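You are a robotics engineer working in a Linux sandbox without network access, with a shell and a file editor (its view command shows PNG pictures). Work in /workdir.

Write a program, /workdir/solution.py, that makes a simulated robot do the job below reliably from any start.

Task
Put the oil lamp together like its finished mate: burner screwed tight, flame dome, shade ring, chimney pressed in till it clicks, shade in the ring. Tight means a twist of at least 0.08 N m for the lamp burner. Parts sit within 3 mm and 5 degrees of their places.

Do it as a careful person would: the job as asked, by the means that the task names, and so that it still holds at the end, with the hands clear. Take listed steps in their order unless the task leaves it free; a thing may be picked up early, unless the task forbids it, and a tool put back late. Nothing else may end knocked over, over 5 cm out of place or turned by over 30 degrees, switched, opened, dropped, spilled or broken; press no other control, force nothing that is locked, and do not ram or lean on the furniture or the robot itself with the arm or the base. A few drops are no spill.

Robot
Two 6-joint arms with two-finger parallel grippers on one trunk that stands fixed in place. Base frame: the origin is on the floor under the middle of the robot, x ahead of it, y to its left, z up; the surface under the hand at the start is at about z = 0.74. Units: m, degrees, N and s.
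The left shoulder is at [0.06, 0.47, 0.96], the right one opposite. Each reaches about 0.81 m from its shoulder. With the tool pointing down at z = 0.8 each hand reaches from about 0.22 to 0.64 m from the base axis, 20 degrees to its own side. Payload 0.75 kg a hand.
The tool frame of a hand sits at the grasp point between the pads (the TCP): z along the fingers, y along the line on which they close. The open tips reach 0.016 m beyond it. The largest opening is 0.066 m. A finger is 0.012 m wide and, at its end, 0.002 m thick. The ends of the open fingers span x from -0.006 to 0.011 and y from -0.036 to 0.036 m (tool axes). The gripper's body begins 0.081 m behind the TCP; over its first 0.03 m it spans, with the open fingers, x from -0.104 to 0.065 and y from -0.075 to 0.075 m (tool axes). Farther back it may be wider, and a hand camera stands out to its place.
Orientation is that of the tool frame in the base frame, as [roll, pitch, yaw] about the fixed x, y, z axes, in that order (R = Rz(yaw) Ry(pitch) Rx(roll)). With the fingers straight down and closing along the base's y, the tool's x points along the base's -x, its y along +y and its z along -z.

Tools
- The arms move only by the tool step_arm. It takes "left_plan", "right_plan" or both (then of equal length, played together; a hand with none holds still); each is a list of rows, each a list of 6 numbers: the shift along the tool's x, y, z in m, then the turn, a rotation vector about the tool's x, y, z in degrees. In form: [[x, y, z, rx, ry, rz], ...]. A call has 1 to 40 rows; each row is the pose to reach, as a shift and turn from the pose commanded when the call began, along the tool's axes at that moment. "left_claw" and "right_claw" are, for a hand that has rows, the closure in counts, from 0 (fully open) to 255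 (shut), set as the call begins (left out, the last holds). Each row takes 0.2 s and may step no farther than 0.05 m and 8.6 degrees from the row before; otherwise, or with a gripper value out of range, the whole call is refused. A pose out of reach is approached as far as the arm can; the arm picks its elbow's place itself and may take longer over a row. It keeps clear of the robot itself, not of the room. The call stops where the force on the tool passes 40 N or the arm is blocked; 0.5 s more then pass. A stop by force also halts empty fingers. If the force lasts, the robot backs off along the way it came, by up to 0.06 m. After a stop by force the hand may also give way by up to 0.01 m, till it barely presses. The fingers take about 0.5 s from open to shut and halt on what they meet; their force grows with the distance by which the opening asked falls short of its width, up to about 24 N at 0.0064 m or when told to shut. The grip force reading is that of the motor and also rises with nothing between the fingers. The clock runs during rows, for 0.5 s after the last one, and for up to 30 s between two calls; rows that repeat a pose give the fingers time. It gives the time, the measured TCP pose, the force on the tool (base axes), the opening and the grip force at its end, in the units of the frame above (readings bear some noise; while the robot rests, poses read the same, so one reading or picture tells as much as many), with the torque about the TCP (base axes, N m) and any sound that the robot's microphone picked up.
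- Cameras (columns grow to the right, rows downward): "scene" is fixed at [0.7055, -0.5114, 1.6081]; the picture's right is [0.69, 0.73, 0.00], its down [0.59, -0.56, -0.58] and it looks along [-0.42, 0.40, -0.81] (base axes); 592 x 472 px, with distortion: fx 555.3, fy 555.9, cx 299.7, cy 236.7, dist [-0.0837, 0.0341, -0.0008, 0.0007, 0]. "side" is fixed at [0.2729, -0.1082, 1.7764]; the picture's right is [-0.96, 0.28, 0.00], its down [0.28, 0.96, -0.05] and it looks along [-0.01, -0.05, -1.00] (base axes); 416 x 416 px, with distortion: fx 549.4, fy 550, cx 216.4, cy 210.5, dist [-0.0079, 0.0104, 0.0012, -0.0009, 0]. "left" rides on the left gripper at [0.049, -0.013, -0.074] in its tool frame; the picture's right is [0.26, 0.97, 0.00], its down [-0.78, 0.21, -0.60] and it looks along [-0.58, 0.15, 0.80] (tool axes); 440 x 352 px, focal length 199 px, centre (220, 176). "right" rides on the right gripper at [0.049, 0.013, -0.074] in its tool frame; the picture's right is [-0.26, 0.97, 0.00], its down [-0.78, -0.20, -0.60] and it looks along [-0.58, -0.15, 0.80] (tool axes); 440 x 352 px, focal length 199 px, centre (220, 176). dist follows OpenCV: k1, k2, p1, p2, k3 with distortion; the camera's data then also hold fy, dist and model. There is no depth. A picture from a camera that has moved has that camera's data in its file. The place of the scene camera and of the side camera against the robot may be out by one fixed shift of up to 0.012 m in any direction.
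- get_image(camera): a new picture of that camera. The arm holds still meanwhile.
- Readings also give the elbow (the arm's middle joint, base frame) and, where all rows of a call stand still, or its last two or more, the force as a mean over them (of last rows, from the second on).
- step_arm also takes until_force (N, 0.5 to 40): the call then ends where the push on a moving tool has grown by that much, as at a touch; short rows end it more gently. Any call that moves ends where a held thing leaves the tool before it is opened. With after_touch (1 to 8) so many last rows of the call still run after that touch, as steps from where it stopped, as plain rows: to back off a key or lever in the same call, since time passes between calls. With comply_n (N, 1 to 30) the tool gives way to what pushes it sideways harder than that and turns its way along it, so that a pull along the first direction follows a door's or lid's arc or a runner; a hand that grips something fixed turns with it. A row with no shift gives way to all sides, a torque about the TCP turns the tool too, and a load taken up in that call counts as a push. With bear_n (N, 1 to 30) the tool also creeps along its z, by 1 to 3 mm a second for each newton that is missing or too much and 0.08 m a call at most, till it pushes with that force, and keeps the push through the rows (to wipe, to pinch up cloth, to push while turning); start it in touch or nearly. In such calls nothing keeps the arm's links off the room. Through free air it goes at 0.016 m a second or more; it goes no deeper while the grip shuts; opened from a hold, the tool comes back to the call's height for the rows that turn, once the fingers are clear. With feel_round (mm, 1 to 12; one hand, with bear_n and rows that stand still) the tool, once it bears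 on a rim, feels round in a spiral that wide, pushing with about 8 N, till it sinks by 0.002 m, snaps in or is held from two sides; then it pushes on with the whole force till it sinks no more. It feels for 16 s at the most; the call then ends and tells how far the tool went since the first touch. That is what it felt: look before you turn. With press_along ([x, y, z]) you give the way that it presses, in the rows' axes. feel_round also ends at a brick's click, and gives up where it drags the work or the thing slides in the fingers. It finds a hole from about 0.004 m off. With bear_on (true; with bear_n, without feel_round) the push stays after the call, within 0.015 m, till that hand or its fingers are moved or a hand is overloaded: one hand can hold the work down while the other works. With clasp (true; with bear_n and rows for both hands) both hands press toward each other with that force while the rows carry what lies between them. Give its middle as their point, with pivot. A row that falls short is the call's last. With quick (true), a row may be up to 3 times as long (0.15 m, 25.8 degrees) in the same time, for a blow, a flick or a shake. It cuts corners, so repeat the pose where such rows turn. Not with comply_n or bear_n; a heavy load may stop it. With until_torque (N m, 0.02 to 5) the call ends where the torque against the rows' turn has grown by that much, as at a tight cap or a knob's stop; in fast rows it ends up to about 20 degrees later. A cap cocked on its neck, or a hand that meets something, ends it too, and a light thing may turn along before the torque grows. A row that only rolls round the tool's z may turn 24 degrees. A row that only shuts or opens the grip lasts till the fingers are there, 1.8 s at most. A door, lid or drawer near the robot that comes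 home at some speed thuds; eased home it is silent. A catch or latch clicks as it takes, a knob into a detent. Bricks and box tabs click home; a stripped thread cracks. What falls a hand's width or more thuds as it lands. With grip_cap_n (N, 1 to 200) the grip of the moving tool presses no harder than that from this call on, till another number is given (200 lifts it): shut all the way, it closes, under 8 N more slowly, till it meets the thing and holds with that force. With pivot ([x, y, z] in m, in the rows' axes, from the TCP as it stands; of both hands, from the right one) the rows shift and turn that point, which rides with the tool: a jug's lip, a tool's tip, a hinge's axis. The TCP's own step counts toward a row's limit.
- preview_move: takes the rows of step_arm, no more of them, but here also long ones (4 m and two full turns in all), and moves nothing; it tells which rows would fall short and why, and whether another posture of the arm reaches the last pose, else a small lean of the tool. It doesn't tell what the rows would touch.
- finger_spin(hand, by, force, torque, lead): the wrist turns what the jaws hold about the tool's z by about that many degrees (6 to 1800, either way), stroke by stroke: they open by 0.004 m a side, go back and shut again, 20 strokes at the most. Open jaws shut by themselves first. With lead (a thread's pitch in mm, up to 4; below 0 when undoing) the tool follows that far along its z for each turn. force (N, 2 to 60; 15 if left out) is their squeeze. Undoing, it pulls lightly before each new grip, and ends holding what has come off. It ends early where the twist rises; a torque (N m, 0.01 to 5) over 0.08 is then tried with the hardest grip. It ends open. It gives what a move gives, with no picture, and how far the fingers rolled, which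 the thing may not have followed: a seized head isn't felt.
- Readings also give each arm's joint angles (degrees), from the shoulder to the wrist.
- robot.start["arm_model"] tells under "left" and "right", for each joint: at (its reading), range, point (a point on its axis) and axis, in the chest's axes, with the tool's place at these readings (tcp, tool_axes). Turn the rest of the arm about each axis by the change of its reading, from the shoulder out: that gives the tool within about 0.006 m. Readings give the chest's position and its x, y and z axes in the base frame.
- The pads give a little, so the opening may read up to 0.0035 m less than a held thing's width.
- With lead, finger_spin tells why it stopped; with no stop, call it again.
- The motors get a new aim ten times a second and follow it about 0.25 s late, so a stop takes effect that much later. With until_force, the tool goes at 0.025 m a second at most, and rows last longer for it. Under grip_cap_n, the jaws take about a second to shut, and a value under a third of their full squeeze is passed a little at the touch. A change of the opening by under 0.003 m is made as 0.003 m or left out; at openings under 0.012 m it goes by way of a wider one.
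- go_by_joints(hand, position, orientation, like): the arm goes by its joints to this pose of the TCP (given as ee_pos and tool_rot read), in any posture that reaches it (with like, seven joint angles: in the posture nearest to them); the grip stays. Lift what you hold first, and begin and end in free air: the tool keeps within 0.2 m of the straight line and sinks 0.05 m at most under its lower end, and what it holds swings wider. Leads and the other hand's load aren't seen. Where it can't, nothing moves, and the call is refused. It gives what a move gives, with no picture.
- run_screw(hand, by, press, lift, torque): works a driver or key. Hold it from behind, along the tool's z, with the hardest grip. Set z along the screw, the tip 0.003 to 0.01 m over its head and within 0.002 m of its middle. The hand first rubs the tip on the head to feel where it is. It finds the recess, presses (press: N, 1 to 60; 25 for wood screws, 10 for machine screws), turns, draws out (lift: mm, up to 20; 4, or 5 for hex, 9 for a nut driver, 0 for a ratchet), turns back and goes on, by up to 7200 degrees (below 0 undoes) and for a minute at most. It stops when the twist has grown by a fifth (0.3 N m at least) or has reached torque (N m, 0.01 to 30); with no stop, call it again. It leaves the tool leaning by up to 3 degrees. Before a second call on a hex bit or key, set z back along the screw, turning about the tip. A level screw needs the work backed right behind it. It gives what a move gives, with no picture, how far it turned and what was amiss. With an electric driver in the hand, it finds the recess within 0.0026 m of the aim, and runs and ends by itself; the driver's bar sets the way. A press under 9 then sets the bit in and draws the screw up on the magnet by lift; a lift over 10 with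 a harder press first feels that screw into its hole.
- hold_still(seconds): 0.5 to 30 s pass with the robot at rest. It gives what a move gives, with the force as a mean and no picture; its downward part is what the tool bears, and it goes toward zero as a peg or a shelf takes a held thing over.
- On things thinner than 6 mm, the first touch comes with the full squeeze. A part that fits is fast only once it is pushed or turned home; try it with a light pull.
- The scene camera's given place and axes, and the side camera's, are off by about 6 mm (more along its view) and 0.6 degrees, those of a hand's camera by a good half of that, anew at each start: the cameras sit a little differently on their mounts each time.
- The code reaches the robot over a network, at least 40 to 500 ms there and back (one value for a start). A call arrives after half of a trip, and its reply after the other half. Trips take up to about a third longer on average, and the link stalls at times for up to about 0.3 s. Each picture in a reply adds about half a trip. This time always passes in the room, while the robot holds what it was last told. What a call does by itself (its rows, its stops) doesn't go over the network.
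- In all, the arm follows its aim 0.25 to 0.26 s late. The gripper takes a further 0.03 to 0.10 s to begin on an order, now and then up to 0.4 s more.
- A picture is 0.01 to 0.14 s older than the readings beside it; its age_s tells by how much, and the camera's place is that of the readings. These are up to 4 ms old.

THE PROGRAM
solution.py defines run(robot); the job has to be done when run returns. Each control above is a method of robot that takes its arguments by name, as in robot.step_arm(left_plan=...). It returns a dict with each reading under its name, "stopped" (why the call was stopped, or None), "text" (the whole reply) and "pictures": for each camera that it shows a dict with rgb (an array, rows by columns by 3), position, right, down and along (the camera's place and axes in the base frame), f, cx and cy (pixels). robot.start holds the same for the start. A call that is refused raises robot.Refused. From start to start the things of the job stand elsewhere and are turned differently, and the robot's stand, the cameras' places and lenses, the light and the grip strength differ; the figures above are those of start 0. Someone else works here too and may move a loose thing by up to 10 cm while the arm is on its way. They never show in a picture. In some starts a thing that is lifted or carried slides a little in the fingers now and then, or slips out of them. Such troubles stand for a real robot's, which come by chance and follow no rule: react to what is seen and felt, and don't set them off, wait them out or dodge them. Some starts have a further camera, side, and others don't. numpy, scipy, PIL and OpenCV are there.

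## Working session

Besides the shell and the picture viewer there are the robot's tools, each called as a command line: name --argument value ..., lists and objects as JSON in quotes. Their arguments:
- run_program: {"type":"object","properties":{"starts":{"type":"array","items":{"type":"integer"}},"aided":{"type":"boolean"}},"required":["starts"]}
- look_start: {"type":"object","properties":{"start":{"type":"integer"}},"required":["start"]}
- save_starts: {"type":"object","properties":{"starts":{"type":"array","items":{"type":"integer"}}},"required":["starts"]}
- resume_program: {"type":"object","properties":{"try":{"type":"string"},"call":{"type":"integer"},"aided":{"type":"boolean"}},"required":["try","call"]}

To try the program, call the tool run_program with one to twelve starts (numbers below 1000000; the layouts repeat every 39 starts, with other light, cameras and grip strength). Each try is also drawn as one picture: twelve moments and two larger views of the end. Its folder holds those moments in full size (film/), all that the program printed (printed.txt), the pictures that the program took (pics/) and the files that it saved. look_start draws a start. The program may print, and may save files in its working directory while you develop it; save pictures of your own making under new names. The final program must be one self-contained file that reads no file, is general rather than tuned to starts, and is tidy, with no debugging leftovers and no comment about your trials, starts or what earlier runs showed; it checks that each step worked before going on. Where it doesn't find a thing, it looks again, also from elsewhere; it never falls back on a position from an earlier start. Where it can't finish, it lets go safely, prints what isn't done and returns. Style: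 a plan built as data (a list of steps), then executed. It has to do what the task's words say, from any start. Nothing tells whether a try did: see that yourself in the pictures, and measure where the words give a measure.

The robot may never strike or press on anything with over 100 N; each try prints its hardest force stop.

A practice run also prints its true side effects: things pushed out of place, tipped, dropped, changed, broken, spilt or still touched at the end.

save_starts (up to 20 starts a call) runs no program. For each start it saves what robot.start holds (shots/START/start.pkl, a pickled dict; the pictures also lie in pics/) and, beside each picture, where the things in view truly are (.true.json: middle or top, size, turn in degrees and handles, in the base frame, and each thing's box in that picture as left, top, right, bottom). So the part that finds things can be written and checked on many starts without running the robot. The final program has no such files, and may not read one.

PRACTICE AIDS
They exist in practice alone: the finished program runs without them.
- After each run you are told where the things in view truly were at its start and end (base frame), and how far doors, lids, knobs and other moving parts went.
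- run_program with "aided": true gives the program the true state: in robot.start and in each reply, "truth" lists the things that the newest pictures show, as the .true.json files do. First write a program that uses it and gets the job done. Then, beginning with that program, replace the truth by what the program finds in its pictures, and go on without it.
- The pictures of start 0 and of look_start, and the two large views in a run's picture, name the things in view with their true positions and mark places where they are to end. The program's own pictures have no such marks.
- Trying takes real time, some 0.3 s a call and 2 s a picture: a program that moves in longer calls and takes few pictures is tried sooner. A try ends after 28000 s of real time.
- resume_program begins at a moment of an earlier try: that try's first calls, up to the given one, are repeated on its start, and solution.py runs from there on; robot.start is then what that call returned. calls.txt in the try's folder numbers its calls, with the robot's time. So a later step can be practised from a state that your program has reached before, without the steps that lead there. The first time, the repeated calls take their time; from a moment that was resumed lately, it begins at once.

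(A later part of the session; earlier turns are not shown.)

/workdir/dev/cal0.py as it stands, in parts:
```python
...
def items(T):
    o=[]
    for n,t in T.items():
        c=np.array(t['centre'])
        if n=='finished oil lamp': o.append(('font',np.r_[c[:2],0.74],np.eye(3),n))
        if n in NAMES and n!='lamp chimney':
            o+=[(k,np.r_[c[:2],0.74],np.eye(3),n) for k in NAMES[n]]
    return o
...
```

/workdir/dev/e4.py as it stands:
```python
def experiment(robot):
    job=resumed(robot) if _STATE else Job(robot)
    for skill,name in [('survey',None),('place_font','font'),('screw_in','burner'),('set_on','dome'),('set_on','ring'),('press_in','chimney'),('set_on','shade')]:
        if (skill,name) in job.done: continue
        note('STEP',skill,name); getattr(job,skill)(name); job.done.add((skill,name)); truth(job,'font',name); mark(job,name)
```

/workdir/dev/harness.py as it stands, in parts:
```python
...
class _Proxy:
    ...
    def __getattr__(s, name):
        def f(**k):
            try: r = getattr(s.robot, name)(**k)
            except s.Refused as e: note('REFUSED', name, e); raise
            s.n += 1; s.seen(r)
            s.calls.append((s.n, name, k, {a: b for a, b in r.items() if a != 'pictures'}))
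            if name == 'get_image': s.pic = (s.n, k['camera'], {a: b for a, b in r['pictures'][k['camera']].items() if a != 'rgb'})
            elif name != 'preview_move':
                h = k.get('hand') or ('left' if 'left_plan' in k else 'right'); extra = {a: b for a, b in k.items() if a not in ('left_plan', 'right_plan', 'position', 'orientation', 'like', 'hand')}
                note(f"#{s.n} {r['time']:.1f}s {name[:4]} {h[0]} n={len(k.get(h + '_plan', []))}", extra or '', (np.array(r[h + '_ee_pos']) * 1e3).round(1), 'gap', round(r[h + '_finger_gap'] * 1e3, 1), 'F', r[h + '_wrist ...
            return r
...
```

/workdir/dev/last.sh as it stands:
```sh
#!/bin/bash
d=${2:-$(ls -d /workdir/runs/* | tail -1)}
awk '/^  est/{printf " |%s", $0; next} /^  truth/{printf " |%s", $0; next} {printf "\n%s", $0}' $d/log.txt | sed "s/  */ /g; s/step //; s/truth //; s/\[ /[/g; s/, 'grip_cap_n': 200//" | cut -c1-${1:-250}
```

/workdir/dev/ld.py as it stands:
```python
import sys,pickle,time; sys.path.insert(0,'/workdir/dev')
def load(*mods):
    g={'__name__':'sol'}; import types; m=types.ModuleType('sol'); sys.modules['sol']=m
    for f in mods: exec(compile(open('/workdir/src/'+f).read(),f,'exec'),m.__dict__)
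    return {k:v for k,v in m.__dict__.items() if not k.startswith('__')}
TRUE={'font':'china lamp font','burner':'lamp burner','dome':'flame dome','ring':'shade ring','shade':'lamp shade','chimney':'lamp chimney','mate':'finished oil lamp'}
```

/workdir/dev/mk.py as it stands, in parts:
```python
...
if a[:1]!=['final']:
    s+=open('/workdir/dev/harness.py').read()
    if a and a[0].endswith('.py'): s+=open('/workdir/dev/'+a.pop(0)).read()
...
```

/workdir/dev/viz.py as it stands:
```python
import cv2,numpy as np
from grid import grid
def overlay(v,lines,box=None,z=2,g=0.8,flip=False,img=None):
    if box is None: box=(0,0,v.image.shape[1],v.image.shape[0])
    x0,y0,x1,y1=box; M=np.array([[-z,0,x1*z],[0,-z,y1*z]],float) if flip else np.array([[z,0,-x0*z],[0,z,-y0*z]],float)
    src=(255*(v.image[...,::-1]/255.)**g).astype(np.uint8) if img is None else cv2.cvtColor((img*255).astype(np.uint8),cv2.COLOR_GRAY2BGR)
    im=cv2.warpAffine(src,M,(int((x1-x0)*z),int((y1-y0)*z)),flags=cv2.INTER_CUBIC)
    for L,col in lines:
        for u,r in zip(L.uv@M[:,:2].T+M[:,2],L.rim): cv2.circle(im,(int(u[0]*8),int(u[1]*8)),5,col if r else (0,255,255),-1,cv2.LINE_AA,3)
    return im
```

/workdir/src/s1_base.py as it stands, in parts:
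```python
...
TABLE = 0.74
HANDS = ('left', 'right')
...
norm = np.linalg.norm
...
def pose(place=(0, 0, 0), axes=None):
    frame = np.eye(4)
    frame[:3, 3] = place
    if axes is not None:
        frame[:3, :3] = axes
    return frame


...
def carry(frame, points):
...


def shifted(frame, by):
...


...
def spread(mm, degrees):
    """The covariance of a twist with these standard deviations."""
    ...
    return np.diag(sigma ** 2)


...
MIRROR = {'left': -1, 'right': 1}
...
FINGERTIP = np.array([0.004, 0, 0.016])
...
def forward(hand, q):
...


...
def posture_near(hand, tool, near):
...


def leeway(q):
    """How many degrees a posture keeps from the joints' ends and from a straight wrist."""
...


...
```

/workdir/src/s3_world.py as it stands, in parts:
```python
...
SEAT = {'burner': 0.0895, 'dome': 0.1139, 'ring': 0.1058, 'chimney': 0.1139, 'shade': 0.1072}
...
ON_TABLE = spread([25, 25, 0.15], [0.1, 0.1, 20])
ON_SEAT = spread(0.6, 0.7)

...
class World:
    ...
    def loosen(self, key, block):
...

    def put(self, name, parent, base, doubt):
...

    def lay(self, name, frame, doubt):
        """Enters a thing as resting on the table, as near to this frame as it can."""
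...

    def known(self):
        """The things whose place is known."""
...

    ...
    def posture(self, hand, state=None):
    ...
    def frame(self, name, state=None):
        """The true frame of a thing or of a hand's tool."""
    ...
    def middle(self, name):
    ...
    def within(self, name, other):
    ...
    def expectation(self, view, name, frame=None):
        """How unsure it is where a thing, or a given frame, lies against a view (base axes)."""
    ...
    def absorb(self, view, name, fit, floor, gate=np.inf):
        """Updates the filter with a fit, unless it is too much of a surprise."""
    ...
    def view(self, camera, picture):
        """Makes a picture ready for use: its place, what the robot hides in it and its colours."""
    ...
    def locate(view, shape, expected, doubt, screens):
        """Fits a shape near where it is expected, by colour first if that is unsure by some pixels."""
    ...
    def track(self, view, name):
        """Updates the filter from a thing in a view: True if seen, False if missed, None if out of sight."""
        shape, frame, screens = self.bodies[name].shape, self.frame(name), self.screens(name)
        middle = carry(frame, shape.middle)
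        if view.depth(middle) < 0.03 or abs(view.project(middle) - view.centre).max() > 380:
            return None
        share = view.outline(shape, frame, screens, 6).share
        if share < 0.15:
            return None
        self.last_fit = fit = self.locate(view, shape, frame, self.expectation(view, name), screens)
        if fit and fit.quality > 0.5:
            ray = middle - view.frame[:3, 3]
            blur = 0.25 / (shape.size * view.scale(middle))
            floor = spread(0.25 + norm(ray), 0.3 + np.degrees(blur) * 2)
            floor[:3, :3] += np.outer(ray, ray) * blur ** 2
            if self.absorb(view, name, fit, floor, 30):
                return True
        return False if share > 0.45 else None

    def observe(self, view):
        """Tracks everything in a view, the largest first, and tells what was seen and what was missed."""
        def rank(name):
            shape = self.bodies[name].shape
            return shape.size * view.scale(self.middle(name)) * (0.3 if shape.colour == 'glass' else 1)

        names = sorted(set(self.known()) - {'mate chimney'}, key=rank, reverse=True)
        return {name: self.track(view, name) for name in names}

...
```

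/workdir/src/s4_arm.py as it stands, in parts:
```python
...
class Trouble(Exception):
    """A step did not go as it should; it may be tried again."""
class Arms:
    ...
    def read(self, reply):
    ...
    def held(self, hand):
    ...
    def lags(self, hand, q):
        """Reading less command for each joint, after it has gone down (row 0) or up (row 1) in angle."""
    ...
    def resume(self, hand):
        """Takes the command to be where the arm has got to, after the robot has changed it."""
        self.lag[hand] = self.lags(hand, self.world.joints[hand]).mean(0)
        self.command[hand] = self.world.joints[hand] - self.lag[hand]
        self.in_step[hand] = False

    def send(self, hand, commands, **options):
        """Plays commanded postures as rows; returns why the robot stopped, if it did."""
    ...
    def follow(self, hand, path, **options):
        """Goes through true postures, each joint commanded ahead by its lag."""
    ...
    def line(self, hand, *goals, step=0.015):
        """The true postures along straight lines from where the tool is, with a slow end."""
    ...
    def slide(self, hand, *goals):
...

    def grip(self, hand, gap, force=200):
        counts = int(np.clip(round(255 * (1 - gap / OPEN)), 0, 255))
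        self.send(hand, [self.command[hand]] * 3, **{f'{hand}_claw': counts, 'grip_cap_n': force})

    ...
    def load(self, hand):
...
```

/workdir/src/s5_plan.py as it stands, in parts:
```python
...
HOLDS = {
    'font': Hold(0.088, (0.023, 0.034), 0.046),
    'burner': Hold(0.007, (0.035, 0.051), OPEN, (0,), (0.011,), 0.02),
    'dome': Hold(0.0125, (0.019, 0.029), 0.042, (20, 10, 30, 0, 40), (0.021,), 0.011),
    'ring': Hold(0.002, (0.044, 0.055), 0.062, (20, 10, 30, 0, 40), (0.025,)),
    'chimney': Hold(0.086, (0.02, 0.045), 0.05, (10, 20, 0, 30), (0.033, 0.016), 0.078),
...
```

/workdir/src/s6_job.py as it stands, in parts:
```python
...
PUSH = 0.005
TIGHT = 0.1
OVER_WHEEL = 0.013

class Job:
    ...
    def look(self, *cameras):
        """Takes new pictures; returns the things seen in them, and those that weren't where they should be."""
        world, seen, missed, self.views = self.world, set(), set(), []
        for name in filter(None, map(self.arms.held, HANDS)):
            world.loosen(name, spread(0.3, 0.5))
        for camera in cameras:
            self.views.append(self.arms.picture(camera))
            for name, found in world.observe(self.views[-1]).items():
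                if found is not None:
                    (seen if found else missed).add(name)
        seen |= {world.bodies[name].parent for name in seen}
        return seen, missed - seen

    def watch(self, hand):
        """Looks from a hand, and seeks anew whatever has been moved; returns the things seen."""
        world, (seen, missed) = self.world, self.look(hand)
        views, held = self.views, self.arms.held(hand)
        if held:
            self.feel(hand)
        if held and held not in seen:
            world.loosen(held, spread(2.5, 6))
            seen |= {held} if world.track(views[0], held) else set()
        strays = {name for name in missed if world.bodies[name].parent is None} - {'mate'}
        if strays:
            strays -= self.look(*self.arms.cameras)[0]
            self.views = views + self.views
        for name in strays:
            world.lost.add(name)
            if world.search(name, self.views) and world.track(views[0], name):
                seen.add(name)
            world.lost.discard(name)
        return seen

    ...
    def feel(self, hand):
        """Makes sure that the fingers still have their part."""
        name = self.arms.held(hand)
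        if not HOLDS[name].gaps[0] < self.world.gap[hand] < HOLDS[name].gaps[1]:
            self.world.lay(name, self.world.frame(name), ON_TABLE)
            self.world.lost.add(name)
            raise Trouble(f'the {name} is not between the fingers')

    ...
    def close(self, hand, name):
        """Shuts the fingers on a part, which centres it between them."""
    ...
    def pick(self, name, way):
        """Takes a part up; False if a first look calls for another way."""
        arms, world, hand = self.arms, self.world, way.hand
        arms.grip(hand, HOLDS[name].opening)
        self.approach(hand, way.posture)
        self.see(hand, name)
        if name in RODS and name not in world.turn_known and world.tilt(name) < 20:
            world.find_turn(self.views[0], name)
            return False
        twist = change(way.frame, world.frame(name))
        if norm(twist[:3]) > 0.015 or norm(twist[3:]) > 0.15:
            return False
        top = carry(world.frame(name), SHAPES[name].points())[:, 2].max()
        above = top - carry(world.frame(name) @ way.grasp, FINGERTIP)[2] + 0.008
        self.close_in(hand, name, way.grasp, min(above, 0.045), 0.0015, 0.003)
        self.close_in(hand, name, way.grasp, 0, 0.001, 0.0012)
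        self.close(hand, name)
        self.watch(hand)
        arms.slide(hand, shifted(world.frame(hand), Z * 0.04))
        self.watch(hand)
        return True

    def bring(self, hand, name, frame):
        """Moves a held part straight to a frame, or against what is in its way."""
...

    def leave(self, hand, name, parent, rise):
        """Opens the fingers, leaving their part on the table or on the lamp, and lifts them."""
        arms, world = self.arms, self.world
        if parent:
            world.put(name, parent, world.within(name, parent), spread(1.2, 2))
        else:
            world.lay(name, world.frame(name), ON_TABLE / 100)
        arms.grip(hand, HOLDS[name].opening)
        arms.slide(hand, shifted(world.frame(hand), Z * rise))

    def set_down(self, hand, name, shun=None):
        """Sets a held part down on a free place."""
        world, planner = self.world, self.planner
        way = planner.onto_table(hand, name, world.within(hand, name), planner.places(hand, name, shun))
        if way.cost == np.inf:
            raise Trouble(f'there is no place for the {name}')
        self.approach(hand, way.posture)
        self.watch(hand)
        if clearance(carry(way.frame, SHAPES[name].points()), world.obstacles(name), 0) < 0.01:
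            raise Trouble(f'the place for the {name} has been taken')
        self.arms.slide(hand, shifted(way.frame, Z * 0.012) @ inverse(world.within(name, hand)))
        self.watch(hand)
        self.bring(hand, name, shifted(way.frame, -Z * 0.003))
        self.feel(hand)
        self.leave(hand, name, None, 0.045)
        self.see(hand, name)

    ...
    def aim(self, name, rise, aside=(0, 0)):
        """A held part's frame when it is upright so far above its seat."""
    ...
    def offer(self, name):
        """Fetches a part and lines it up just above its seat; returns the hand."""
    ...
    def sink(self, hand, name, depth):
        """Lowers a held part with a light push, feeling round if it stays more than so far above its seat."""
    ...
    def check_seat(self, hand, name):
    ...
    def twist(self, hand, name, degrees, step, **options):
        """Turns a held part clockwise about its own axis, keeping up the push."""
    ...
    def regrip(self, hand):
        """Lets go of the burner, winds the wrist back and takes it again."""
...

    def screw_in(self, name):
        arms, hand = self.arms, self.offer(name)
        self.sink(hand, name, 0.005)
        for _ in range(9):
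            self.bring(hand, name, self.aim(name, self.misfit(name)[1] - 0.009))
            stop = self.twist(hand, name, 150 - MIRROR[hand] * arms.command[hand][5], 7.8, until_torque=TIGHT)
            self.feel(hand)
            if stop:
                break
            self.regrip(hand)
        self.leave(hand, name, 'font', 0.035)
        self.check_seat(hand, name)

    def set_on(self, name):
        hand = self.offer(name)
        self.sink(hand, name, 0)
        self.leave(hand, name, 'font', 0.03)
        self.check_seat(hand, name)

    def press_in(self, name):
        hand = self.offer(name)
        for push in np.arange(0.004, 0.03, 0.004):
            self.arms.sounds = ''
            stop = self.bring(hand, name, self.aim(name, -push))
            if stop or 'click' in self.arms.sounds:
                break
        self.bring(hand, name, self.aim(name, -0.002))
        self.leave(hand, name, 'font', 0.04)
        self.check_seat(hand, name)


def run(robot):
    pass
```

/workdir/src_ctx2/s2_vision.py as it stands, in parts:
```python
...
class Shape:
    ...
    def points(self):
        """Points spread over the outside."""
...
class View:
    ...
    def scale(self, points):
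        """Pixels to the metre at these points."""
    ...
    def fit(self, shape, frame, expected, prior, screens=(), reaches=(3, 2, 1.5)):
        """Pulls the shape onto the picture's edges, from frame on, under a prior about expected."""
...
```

run_program --starts '[0]' --aided true

```text
start 0: the program ran to its end; ended at 171 s after 85 calls; force stops 0; side effects: none; picture: runs/016_start0/film.png
truly, at the start (base frame, m): china lamp font middle [0.447, -0.204, 0.788], turned -74.0 degrees; flame dome middle [0.402, -0.116, 0.753], turned 82.0 degrees; shade ring middle [0.505, -0.012, 0.744], turned -53.0 degrees; lamp shade middle [0.465, -0.384, 0.774], turned -4.0 degrees; lamp burner middle [0.283, -0.115, 0.76], turned -24.0 degrees; lamp chimney middle [0.278, -0.407, 0.76], turned 40.0 degrees; cracked idler wheel middle [0.398, 0.245, 0.745], turned -90.0 degrees; new idler wheel middle [0.308, 0.25, 0.745], turned -90.0 degrees; green scrap tray middle [0.513, 0.225, 0.751], turned -90.0 degrees; finished oil lamp middle [0.698, -0.12, 0.851], turned -120.0 degrees; tent card middle [0.678, 0.0, 0.765], turned -90.0 degrees
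truly, at the end (base frame, m): china lamp font middle [0.45, -0.2, 0.788], turned 30.0 degrees; flame dome middle [0.402, -0.116, 0.753], turned 82.0 degrees; shade ring middle [0.505, -0.012, 0.744], turned -53.0 degrees; lamp shade middle [0.465, -0.384, 0.774], turned -4.0 degrees; lamp burner middle [0.445, -0.199, 0.849], turned 170.0 degrees; lamp chimney middle [0.278, -0.407, 0.76], turned 40.0 degrees; finished oil lamp middle [0.698, -0.12, 0.851], turned -120.0 degrees; tent card middle [0.678, 0.0, 0.765], turned -90.0 degrees; portable record player middle [0.428, 0.44, 0.796], turned -90.0 degrees; turntable platter middle [0.368, 0.668, 0.76], turned -90.0 degrees; new idler wheel middle [0.308, 0.25, 0.745], turned -90.0 degrees; green scrap tray middle [0.513, 0.225, 0.751], turned -90.0 degrees; cracked idler wheel middle [0.398, 0.245, 0.745], turned -90.0 degrees
e 1680, in run
    try: (globals().get('experiment') or _run)(_P)
         ~~~~~~~~~~~~~~~~~~~~~~~~~~~~~~~~~~~~~^^^^
  File "solution.py", line 1691, in experiment
    note('STEP',skill,name); getattr(job,skill)(name); job.done.add((skill,name)); truth(job,'font',name); mark(job,name)
                             ~~~~~~~~~~~~~~~~~~^^^^^^
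  File "solution.py", line 1585, in set_on
    hand = self.offer(name)
  File "solution.py", line 1502, in offer
    way = self.fetch(name)
  File "solution.py", line 1472, in fetch
    elif self.pick(name, way) and not straight:
         ~~~~~~~~~^^^^^^^^^^^
  File "solution.py", line 1644, in new
    r = old(self, *a, **k)
  File "solution.py", line 1395, in pick
    self.see(hand, name)
    ~~~~~~~~^^^^^^^^^^^^
  File "solution.py", line 1327, in see
    raise Trouble(f'the {name} is not where it was')
<run_path>.Trouble: the dome is not where it was
```

```bash
cd /workdir; bash dev/last.sh 190 | sed -n '17,200p' | grep -v '^ settle' | sed 's/ t0/t/; s/| err.*bu\[/| bu[/' | head -110
```

```text
STEP place_font font | font [447. -204. 788.] yaw -74.0 tilt 0 ; font [447. -204. 788.] yaw -74.0 tilt 0 ;
MARK font 8
STEP screw_in burner
>> pick burner ('right', 0.45, 0, [58.0, 25.0, 101.0, 0.0, 54.0, 7.0])
#9 14.6s r n=3 {'right_claw': 0} [220. -469.8 1021. ] gap 66.0 F [2.8, 1.0, 1.4] [-0.08, 0.14, -0.01] 
#10 20.2s r n=24 [285.5 -107.9 830.2] gap 66.0 F [-2.8, -5.4, 3.3] [-0.14, 0.18, -0.02] 
fingers right True [0.79 3.06 2.93]
#11 look right fo:0.93/0.3/0 bu:0.95/1.0/3 ri:0.94/1.0/3 | bu[4.3 -2.3 0. ]
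turn burner 0.92 0.0 -27 -24.0
>> pick burner ('right', 0.52, 0, [57.0, 25.0, 102.0, -0.0, 53.0, 54.0])
#12 22.0s r n=3 {'right_claw': 0} [285.6 -107.7 829.7] gap 66.0 F [-2.8, -4.1, 2.7] [-0.18, 0.16, -0.01] 
#13 24.2s r n=7 [283.9 -116.1 829.1] gap 66.0 F [4.2, 7.6, -5.5] [0.16, -0.19, 0.05] 
#14 look right fo:0.93/0.7/1 bu:0.90/1.0/2 ri:0.96/0.4/1 ma:0.99/0.8/1 do:0.99/1.0/1 | bu[4.2 -3.1 0. ]
#15 26.0s r n=3 [283.9 -114.4 806.1] gap 66.0 F [0.0, -1.0, 4.2] [-0.18, 0.15, -0.04] 
#16 look right fo:0.92/0.7/1 bu:0.91/1.0/3 ri:0.92/0.4/1 ma:0.95/0.7/0 do:0.98/1.0/1 | bu[4.2 -3.3 0. ]
#17 28.0s r n=4 [284.5 -115.2 764.6] gap 66.0 F [0.5, 0.5, 4.2] [-0.23, 0.17, -0.07] 
#18 28.9s r n=1 [283.7 -115.9 763.8] gap 66.0 F [1.3, 1.3, 2.6] [-0.19, 0.17, -0.04] 
#19 look right fo:0.94/0.5/1 bu:0.73/1.0/2 ri:0.91/0.4/0 ma:0.88/0.2/0 do:1.00/1.0/0 | bu[4.3 -3.3 0. ]
#20 31.0s r n=3 {'right_claw': 255} [283.4 -116.4 763.2] gap 46.0 F [3.7, 3.6, 7.4] [-0.12, 0.31, -0.02] 
#21 look right fo:0.73/0.4/1 bu:0.83/0.7/1 ma:0.94/0.2/0 do:1.00/1.0/0 | bu[4.1 -2.9 -0.3]t1.0/0
#22 33.0s r n=4 [284.3 -114.7 802.8] gap 45.8 F [0.2, 2.8, -7.3] [0.24, -0.14, 0.02] 
#23 look right bu:0.88/0.7/0 fo:0.88/0.5/1 ma:0.94/0.6/1 do:1.00/1.0/0 | bu[3.7 -2.2 -0.2]t0.9/0
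#24 38.9s r n=23 [448.6 -200.8 892.7] gap 45.8 F [-2.5, -1.6, 2.1] [-0.16, 0.18, 0.02] 
#25 look right fo:0.99/0.7/1 bu:0.83/0.7/0 ma:0.92/0.5/1 ri:0.88/0.9/2 | bu[4.3 -2.3 -0.7]t0.7/0
>> align right burner 0.011
#26 40.7s r n=3 [445.8 -201.1 865. ] gap 45.8 F [-0.4, -0.3, 3.2] [-0.19, 0.14, 0.04] 
#27 41.6s r n=1 [446.7 -201.4 862.5] gap 45.8 F [-4.5, -2.9, 1.7] [-0.08, 0.29, 0.03] 
#28 look right fo:0.96/0.7/1 bu:0.84/0.7/0 ma:0.94/0.3/1 ri:0.91/0.9/1 | bu[3.9 -2.7 -1. ]t0.2/1
>> sink right burner 0.005
#29 43.5s r n=3 [446.8 -201. 856.5] gap 45.8 F [1.3, 0.2, 14.1] [-0.06, 0.24, -0.03] 
 misfit [-0.12 -0.02 3.69] 0.3
#30 44.8s r n=3 [447. -201.1 856.4] gap 45.8 F [-5.5, -2.1, 20.5] [-0.24, 0.43, -0.05] 
 misfit [-0.12 0.16 3.4 ] 0.4
#31 55.2s r n=28 {'until_torque': 0.1} [446.1 -203.7 854.8] gap 45.5 F [0.3, 1.8, 14.4] [-0.16, -0.19, 0.01] 
>> regrip right
>> leave right burner font 0.02282946709336784
#32 57.6s r n=3 {'right_claw': 0} [446. -203.8 855.1] gap 65.5 F [0.9, 0.0, 0.4] [-0.11, 0.26, -0.02] 
#33 58.9s r n=3 [450.1 -206. 879.4] gap 65.5 F [4.1, 3.8, -6.0] [0.23, -0.17, -0.05] 
#34 62.7s r n=15 [451.3 -206.7 882. ] gap 65.5 F [10.5, 7.1, -3.3] [-0.05, 0.17, -0.04] 
#35 look right sh:0.88/0.4/2 fo:0.90/0.8/28 bu:0.80/1.0/5 ri!:0.82/0.5/35 do:0.73/0.6/9 | bu[4.4 -6.7 -1.4]t1.1/0
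#36 look scene ms:0.91/1.0/1 ma:0.88/0.7/2 sh:0.98/1.0/4 fo:0.92/0.6/9 ri:0.95/0.9/1 ch:0.76/1.0/0 | err fo[3.9 -7.2 -0. ] ri[3.1 -0.5 0.5] sh[5.1 -4.3 0.5] ch[5.7 -3.8 0. ]
#37 look side ma:0.95/0.4/0 fo:0.73/0.3/1 sh:0.98/0.5/1 ri:0.97/1.0/1 do:0.95/1.0/1 | err fo[3.8 -7. -0. ] do[3.2 -1.5 0.5] ri[3.1 -0.4 0.5] sh[5.1 -4. 0.5]
#38 65.5s r n=3 [442.5 -201.2 870.4] gap 65.5 F [-7.7, -6.6, 0.0] [0.09, -0.28, 0.02] 
#39 66.4s r n=1 [442.2 -201.1 868.8] gap 65.5 F [0.4, -0.6, 3.0] [-0.06, -0.11, 0.06] 
#40 68.0s r n=3 {'right_claw': 255} [441.6 -200.6 868.4] gap 39.5 F [-1.9, -1.3, 3.9] [-0.26, 0.01, 0.0] 
#41 69.3s r n=3 [441.6 -200.3 867.8] gap 39.5 F [0.9, 1.6, 17.1] [-0.32, 0.39, -0.06] 
 misfit [-0.84 1.26 1.23] 0.5
#42 81.8s r n=39 {'until_torque': 0.1} [445.1 -203.3 866.4] gap 39.5 F [0.7, 1.8, 16.8] [-0.09, 0.14, 0.1] 
>> regrip right
>> leave right burner font 0.010267877834198254
#43 84.2s r n=3 {'right_claw': 0} [444.2 -203.6 866.7] gap 66.0 F [-5.6, -3.6, -1.6] [0.1, -0.26, 0.02] 
#44 85.3s r n=2 [444.5 -204.1 877.7] gap 66.0 F [2.4, 1.5, -6.2] [0.1, -0.27, 0.06] 
#45 89.1s r n=15 [445.9 -204.1 880.9] gap 66.0 F [6.8, 5.2, -3.8] [-0.06, 0.22, -0.04] 
#46 look right sh:0.87/0.4/2 fo:0.78/0.8/12 bu:0.78/1.0/7 do:0.52/0.8/4 | bu[4.7 -6.8 -1.9]t1.0/0
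#47 90.8s r n=2 [443.4 -199.4 867.5] gap 66.0 F [-5.6, -3.4, 2.1] [-0.21, 0.14, 0.03] 
#48 92.3s r n=3 {'right_claw': 255} [443.2 -199. 867.2] gap 39.5 F [-7.8, -5.3, -0.1] [0.05, -0.23, 0.06] 
#49 93.6s r n=3 [443.6 -198.8 866.2] gap 39.5 F [-1.2, -0.4, 18.3] [-0.37, 0.29, -0.09] 
 misfit [-0.77 1.16 -0.38] 0.4
#50 107.2s r n=40 {'until_torque': 0.1} [446.1 -201.5 865.1] gap 39.5 F [-2.6, -2.2, 14.1] [0.17, -0.06, 0.08] 
>> regrip right
>> leave right burner font 0.009900569877575482
#51 109.6s r n=3 {'right_claw': 0} [445.9 -202.5 865.5] gap 66.0 F [-4.3, -2.5, -1.1] [0.21, -0.18, 0.02] 
#52 110.7s r n=2 [444. -203.2 874.6] gap 66.0 F [2.5, 2.2, -6.3] [0.2, -0.14, -0.02] 
#53 114.5s r n=15 [447.2 -200. 880.1] gap 66.0 F [10.2, 7.4, -2.5] [-0.14, 0.21, -0.04] 
#54 look right sh:0.91/0.4/4 fo:0.88/0.8/6 bu:0.76/1.0/4 ri!:0.83/0.5/65 do!:0.47/0.8/-1 | bu[4.8 -7.4 -0.8]t1.2/0
#55 look scene ms:0.91/1.0/1 ma:0.90/0.7/2 sh:0.98/1.0/4 fo:0.85/0.7/8 ri:0.95/0.9/1 ch:0.73/1.0/0 | err fo[3.9 -7.2 -0. ] ri[2.9 0.2 0.5] sh[4.8 -4.7 0.6] ch[5.4 -4.2 0. ]
#56 look side ma:0.96/0.4/0 fo:0.63/0.2/2 sh:0.95/0.5/2 ri:0.97/1.0/1 do:0.94/1.0/1 | err fo[3.8 -7.1 -0. ] do[2.8 -1. 0.5] ri[2.8 0.2 0.5] sh[4.8 -4.5 0.6]
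#57 117.0s r n=2 [443.9 -198.7 866.6] gap 66.0 F [-8.3, -6.6, 1.2] [0.11, -0.28, 0.03] 
#58 118.0s r n=1 [443.3 -198.7 866.6] gap 66.0 F [-8.5, -6.3, -0.5] [0.08, -0.25, 0.03] 
#59 120.1s r n=3 {'right_claw': 255} [443.3 -198.7 866.5] gap 39.5 F [-2.8, -3.0, 2.7] [-0.06, -0.05, 0.02] 
#60 121.4s r n=3 [443.4 -198.6 866.2] gap 39.5 F [4.0, 3.1, 7.6] [-0.14, 0.32, -0.05] 
 misfit [-1.08 1.31 -0.8 ] 0.7
#61 131.8s r n=40 {'until_torque': 0.1} [446.3 -200.4 864.2] gap 39.3 F [7.6, 5.2, 2.6] [-0.2, 0.19, 0.11] 
>> regrip right
>> leave right burner font 0.009257836709541074
#62 134.2s r n=3 {'right_claw': 0} [445.9 -200.6 864.3] gap 66.0 F [2.7, 1.9, 0.4] [-0.06, 0.22, 0.01] 
#63 135.4s r n=2 [446.2 -200.7 873.5] gap 66.0 F [1.3, 0.4, -6.1] [0.13, -0.2, 0.03] 
#64 139.1s r n=15 [448.2 -199.3 878.1] gap 66.0 F [6.2, 4.7, -4.6] [0.2, -0.18, -0.03] 
#65 look right sh:0.91/0.4/3 fo:0.90/0.8/19 bu:0.83/1.0/12 ri!:0.31/0.5/-1 do!:0.34/0.7/-1 | bu[4.5 -7.7 -0.7]t1.2/0
#66 look scene ms:0.91/1.0/1 ma:0.91/0.7/2 sh:0.98/1.0/4 fo!:0.35/0.7/-1 ri:0.94/0.9/1 ch:0.75/1.0/0 | err ri[3.2 0.2 0.5] sh[5.6 -4.9 0.6] ch[6. -4.5 0. ]
#67 look side ma:0.96/0.4/0 fo:0.60/0.2/1 sh:0.98/0.5/1 ri:0.96/1.0/0 do:0.89/1.0/1 | err fo[4.2 -8.8 -0. ] do[3.2 -1. 0.5] ri[3.2 0.3 0.5] sh[5.5 -4.7 0.6]
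#68 141.7s r n=2 [442.8 -198. 867.8] gap 66.0 F [-7.8, -5.6, 1.5] [0.0, -0.14, 0.02] 
#69 142.6s r n=1 [441.4 -199. 865.3] gap 66.0 F [1.2, 0.3, 3.3] [-0.19, 0.12, 0.04] 
#70 143.5s r n=1 [442. -198.2 864.5] gap 66.0 F [-2.0, -1.5, 3.1] [-0.21, 0.17, 0.05] 
#71 144.5s r n=1 [442.1 -197.8 864.3] gap 66.0 F [-3.4, -3.4, 2.0] [-0.19, 0.18, 0.0] 
#72 146.1s r n=3 {'right_claw': 255} [443.3 -197.4 864.6] gap 39.5 F [-6.9, -4.6, 3.3] [-0.06, -0.27, -0.05] 
#73 147.5s r n=3 [442.9 -196.5 864.2] gap 39.5 F [6.0, 5.0, 6.4] [-0.58, 0.34, -0.16] 
 misfit [-2.36 1.17 -1.82] 0.8
#74 159.4s r n=40 {'until_torque': 0.1} [455.1 -203.7 864.4] gap 39.5 F [-4.7, -3.0, -1.4] [0.2, -0.1, -0.07] stopped in row 30 (right hand): the torque grew by the amount asked; the command
>> leave right burner font 0.035
#75 161.0s r n=3 {'right_claw': 0} [455.2 -203.2 864.6] gap 65.5 F [5.4, 3.2, 1.5] [-0.09, 0.22, -0.01] 
#76 162.5s r n=4 [455.8 -203. 899. ] gap 65.5 F [1.8, 1.2, -5.5] [0.09, -0.26, 0.01] 
#77 look right fo:1.00/0.8/4 bu:0.85/1.0/11 sh:0.90/0.4/7 ch:0.67/0.3/2 | bu[3.3 -3.2 0.2]t1.9/0 ch[5.8 -4.5 0. ]
 seat burner [2.16 -0.32 1.89] | font [450. -200. 788.] yaw 30.0 tilt 0 ; burner [449.9 -199.9 849. ] yaw 170.0 tilt 0 ;
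MARK burner 78
STEP set_on dome
>> pick dome ('right', 0.42, 20, [53.0, 31.0, 92.0, -23.0, 49.0, 75.0])
#79 165.0s r n=3 {'right_claw': 93} [456.2 -202.7 900.1] gap 41.6 F [5.1, 4.3, -3.4] [-0.12, 0.08, 0.0] 
#80 166.4s r n=3 [458.8 -200.7 948.4] gap 41.6 F [7.4, 5.8, -3.9] [0.04, -0.23, 0.04] 
#81 167.7s go_b r n=0 [407.2 -103.6 922.5] gap 41.6 F [7.9, 10.9, -1.3] [-0.12, 0.15, -0.09] 
#82 169.5s r n=5 [401.9 -115.7 838.1] gap 41.6 F [-3.6, -3.8, 2.8] [0.03, 0.05, -0.07] 
#83 look right fo:0.90/0.8/4 ri!:0.88/0.8/31 sh:1.00/0.2/1 ms:0.82/0.5/4 ma:0.94/0.5/9 do!:0.39/1.0/-1 | err fo[1.8 -2.9 -0. ] sh[5.8 -3.7 0.6]
#84 look scene ms:0.90/1.0/1 ma:0.93/0.7/2 sh:0.98/1.0/3 fo:0.90/0.9/4 ri:0.94/1.0/1 bu:0.98/1.0/3 ch:0.75/1.0/0 do:0.86/1.0/0 | err fo[1.7 -2.8 -0. ] do[3.6 -0.1 0.5] ri[3.5 1.2 0.5] sh[5.7
#85 look side ma:0.97/0.4/0 fo:0.97/0.5/5 sh:0.99/1.0/2 ri:0.97/1.0/1 bu:0.94/1.0/2 ch:0.90/1.0/0 | bu[3.4 -1.9 0.6]t1.4/0 ch[5.4 -3.4 
Traceback (most recent call last):
 File "solution.py", line 1680, in run
 try: (globals().get('experiment') or _run)(_P)
 ~~~~~~~~~~~~~~~~~~~~~~~~~~~~~~~~~~~~~^^^^
 File "solution.py", line 1691, in experiment
 note('STEP',skill,name); getattr(job,skill)(name); job.done.add((skill,name)); truth(job,'font',name); mark(job,name)
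```

```bash
cd /workdir; grep -n "stopped in" runs/016*/log.txt | cut -c100-600; cd dev; python3 rl.py 016 83:dome:45 83 77:burner:60 s440 c3
```

```text
4] [0.2, -0.1, -0.07] stopped in row 30 (right hand): the torque grew by the amount asked; the commanded pose is now the measured one stopped in row 30 (right hand): the torque grew by the amount asked; the commanded pose is now the measured one
```

View /workdir/out/g.png

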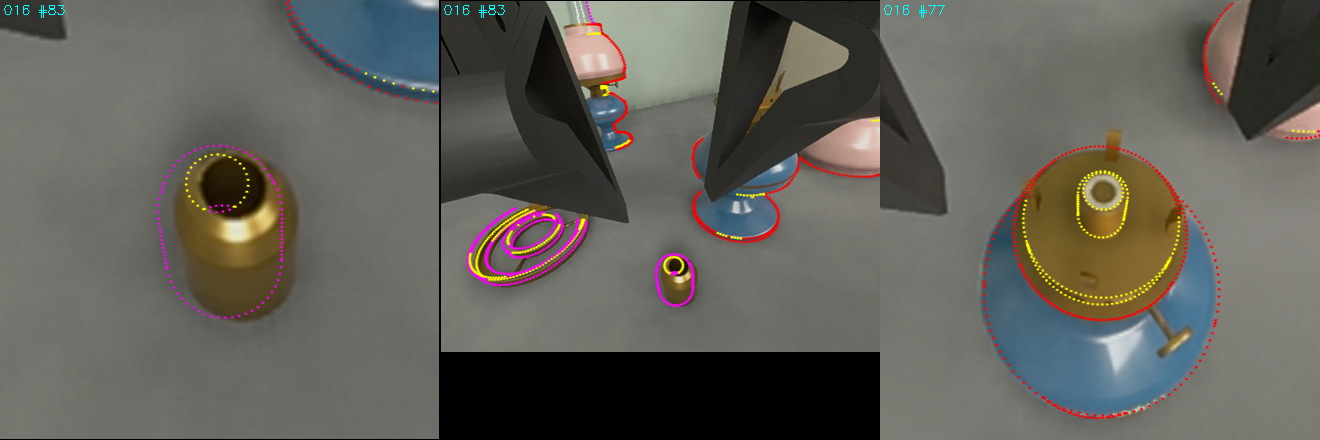

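```bash
cd /workdir; python3 - <<'EOF'
p='src/s3_world.py'; s=open(p).read()
old=s[s.index("        self.last_fit = fit = self.locate(view, shape, frame, self.expectation(view, name), screens)"):s.index("    def observe(")]
new='''        ray, blur = middle - view.frame[:3, 3], 0.25 / (shape.size * view.scale(middle))
        floor = spread(0.25 + norm(ray), 0.3 + np.degrees(blur) * 2)
        floor[:3, :3] += np.outer(ray, ray) * blur ** 2
        doubt, parent = self.doubt.copy(), self.bodies[name].parent
        # Failing that, it may have been nudged on the table or have slid in the fingers.
        for slack in [0] + ([] if share < 0.45 else [spread(3, 6)] if parent in HANDS else [] if parent else [NUDGE]):
            self.loosen(name, slack)
            self.last_fit = fit = self.locate(view, shape, frame, self.expectation(view, name), screens)
            if fit and fit.quality > (0.65 if np.any(slack) else 0.5) and self.absorb(view, name, fit, floor, 22):
                return True
        self.doubt = doubt
        return False if share > 0.45 else None

'''
s=s.replace(old,new)
s=s.replace("ON_SEAT = spread(0.6, 0.7)","NUDGE = spread([5, 5, 0], [0, 0, 5])\nON_SEAT = spread(0.4, 0.5)")
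open(p,'w').write(s)

p='src/s4_arm.py'; s=open(p).read()
s=s.replace("""        \"\"\"Takes the command to be where the arm has got to, after the robot has changed it.\"\"\"
        self.lag[hand] = self.lags(hand, self.world.joints[hand]).mean(0)
""","""        \"\"\"After a stop, the robot commands the pose that the arm has got to.\"\"\"
        self.lag[hand] = np.zeros(6)
""").replace("self.command[hand] = self.world.joints[hand] - self.lag[hand]\n        self.in_step","self.command[hand] = self.world.joints[hand]\n        self.in_step")
s=s.replace("""    def grip(self""",'''    def shove(self, hand, by):
        """Shifts the command alone, which changes the push on what the tool touches."""
        q = posture_near(hand, shifted(forward(hand, self.command[hand]), by), self.command[hand])
        if q is None:
            raise Trouble('the push leaves the reach of the arm')
        return self.send(hand, np.linspace(self.command[hand], q, 4)[1:])

    def push(self, hand):
        return self.reply[f'{hand}_wrist_force'][2]

    def bear(self, hand, force):
        """Pushes down on what the tool touches till the reading is about this force."""
        for _ in range(5):
            if self.push(hand) > force - 2 or self.shove(hand, -Z * min((force - self.push(hand)) / 1700, 0.008)):
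                break

    def grip(self''')
open(p,'w').write(s)

p='src/s6_job.py'; s=open(p).read()
s=s.replace("""        for name in filter(None, map(self.arms.held, HANDS)):
            world.loosen(name, spread(0.3, 0.5))
""","""        for name, body in world.bodies.items():
            world.loosen(name, spread(0.3, 0.5) if body.parent in HANDS else 0 if body.parent else NUDGE / 900)
""")
s=s.replace("""        views, held = self.views, self.arms.held(hand)
        if held:
            self.feel(hand)
        if held and held not in seen:
            world.loosen(held, spread(2.5, 6))
            seen |= {held} if world.track(views[0], held) else set()
""","""        views = self.views
""")
s=s.replace("""        world, (seen, missed) = self.world, self.look(hand)
""","""        self.feel(hand)
        world, (seen, missed) = self.world, self.look(hand)
""")
s=s.replace("        if not HOLDS[name].gaps[0] < self.world.gap[hand]","        if name and not HOLDS[name].gaps[0] < self.world.gap[hand]")
i=s.index("    def leave("); j=s.index("    def set_down(")
s=s[:i]+'''    def leave(self, hand, name, parent, rise=None):
        """Opens the fingers, leaving their part on the table or on the lamp, and lifts them."""
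        world = self.world
        if parent:
            world.loosen(parent, NUDGE / 2)
            world.put(name, parent, world.within(name, parent), spread(1, 1.5))
        else:
            world.lay(name, world.frame(name), NUDGE / 2)
        self.arms.grip(hand, HOLDS[name].opening)
        self.lift(hand, rise)

    def lift(self, hand, rise=None):
        """Lifts a hand straight up: by so much, or till it and its load are above the things next to them."""
        arms, world, tool = self.arms, self.world, self.world.frame(hand)
        if rise is None:
            low = carry(tool, np.vstack([FINGERTIP, *arms.load(hand)]))[:, 2].min()
            tops = [carry(world.frame(name), world.bodies[name].shape.points())[:, 2].max() for name in world.known()
                    if name != arms.held(hand) and norm((world.middle(name) - tool[:3, 3])[:2]) < 0.06]
            rise = max(max(tops, default=TABLE) + 0.012 - low, 0.025)
        for share in (1, 0.75, 0.5, 0.25):
            goal = shifted(tool, Z * rise * share)
            q = posture_near(hand, goal, world.posture(hand))
            if q is not None and leeway(q) > -5:
                stop = arms.follow(hand, arms.line(hand, goal))
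                if stop:
                    raise Trouble(f'the {hand} arm was stopped: {stop}')
                break

'''+s[j:]
s=s.replace("self.leave(hand, name, None, 0.045)","self.leave(hand, name, None)")
s=s.replace("        arms.slide(hand, shifted(world.frame(hand), Z * 0.04))\n        self.watch(hand)","        self.lift(hand, 0.04 if on_table else None)\n        self.watch(hand)")
s=s.replace("        self.close(hand, name)\n        self.watch(hand)\n","        on_table = world.bodies[name].parent is None\n        self.close(hand, name)\n        self.watch(hand)\n")
i=s.index("    def screw_in(")
s=s[:i]+'''    def screw_in(self, name):
        arms, hand = self.arms, self.offer(name)
        self.sink(hand, name, 0.005)
        tight = False
        for _ in range(10):
            arms.bear(hand, SCREW_PUSH)
            if self.twist(hand, name, 135 - MIRROR[hand] * arms.command[hand][5], 7.8, until_torque=TIGHT):
                arms.bear(hand, SCREW_PUSH)
                self.twist(hand, name, 12, 3)
                tight = arms.reply[f'{hand}_ft_torque'][2] > TIGHT + WRIST_FRICTION
            self.feel(hand)
            if tight:
                break
            self.regrip(hand)
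        self.leave(hand, name, 'font')
        self.check_seat(hand, name)
        self.world.put(name, 'font', pose(Z * SEAT[name]), ON_SEAT)

    def set_on(self, name):
        hand = self.offer(name)
        self.sink(hand, name, 0)
        self.leave(hand, name, 'font')
        self.check_seat(hand, name)

    def press_in(self, name):
        arms, hand = self.arms, self.offer(name)
        arms.sounds = ''
        self.bring(hand, name, self.aim(name, -0.002))
        for _ in range(8):
            if 'click' in arms.sounds or arms.shove(hand, -Z * 0.004):
                break
        self.bring(hand, name, self.aim(name, -0.002))
        self.leave(hand, name, 'font')
        self.check_seat(hand, name)


def run(robot):
    pass
'''
s=s.replace("TIGHT = 0.1\n","SCREW_PUSH, TIGHT, WRIST_FRICTION = 19, 0.1, 0.07\n")
open(p,'w').write(s)
p='dev/harness.py'; s=open(p).read()
s=s.replace("r['stopped'] or '', *[l for","*[l for")
open(p,'w').write(s)
EOF
python3 dev/mk.py e4.py
```

```text
(no output)
```

run_program --starts '[0]' --aided true

```text
start 0: the program ran to its end; ended at 167 s after 91 calls; force stops 0; side effects: none; picture: runs/017_start0/film.png
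truly, at the start (base frame, m): china lamp font middle [0.447, -0.204, 0.788], turned -74.0 degrees; flame dome middle [0.402, -0.116, 0.753], turned 82.0 degrees; shade ring middle [0.505, -0.012, 0.744], turned -53.0 degrees; lamp shade middle [0.465, -0.384, 0.774], turned -4.0 degrees; lamp burner middle [0.283, -0.115, 0.76], turned -24.0 degrees; lamp chimney middle [0.278, -0.407, 0.76], turned 40.0 degrees; cracked idler wheel middle [0.398, 0.245, 0.745], turned -90.0 degrees; new idler wheel middle [0.308, 0.25, 0.745], turned -90.0 degrees; green scrap tray middle [0.513, 0.225, 0.751], turned -90.0 degrees; finished oil lamp middle [0.698, -0.12, 0.851], turned -120.0 degrees; tent card middle [0.678, 0.0, 0.765], turned -90.0 degrees
truly, at the end (base frame, m): china lamp font middle [0.454, -0.184, 0.788], turned -111.0 degrees; flame dome middle [0.402, -0.116, 0.753], turned 82.0 degrees; shade ring middle [0.505, -0.012, 0.744], turned -53.0 degrees; lamp shade middle [0.465, -0.384, 0.774], turned -4.0 degrees; lamp burner middle [0.457, -0.188, 0.849], turned -56.0 degrees; lamp chimney middle [0.278, -0.407, 0.76], turned 40.0 degrees; finished oil lamp middle [0.698, -0.12, 0.851], turned -120.0 degrees; tent card middle [0.678, 0.0, 0.765], turned -90.0 degrees; portable record player middle [0.428, 0.44, 0.796], turned -90.0 degrees; turntable platter middle [0.368, 0.668, 0.76], turned -90.0 degrees; new idler wheel middle [0.308, 0.25, 0.745], turned -90.0 degrees; cracked idler wheel middle [0.398, 0.245, 0.745], turned -90.0 degrees; green scrap tray middle [0.513, 0.225, 0.751], turned -90.0 degrees
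Traceback (most recent call last):
  File "solution.py", line 1720, in run
    try: (globals().get('experiment') or _run)(_P)
         ~~~~~~~~~~~~~~~~~~~~~~~~~~~~~~~~~~~~~^^^^
  File "solution.py", line 1731, in experiment
    note('STEP',skill,name); getattr(job,skill)(name); job.done.add((skill,name)); truth(job,'font',name); mark(job,name)
                             ~~~~~~~~~~~~~~~~~~^^^^^^
  File "solution.py", line 1621, in screw_in
    self.check_seat(hand, name)
    ~~~~~~~~~~~~~~~^^^^^^^^^^^^
  File "solution.py", line 1684, in new
    r = old(self, *a, **k)
  File "solution.py", line 1565, in check_seat
    raise Trouble(f'the {name} does not sit right')
<run_path>.Trouble: the burner does not sit right
```

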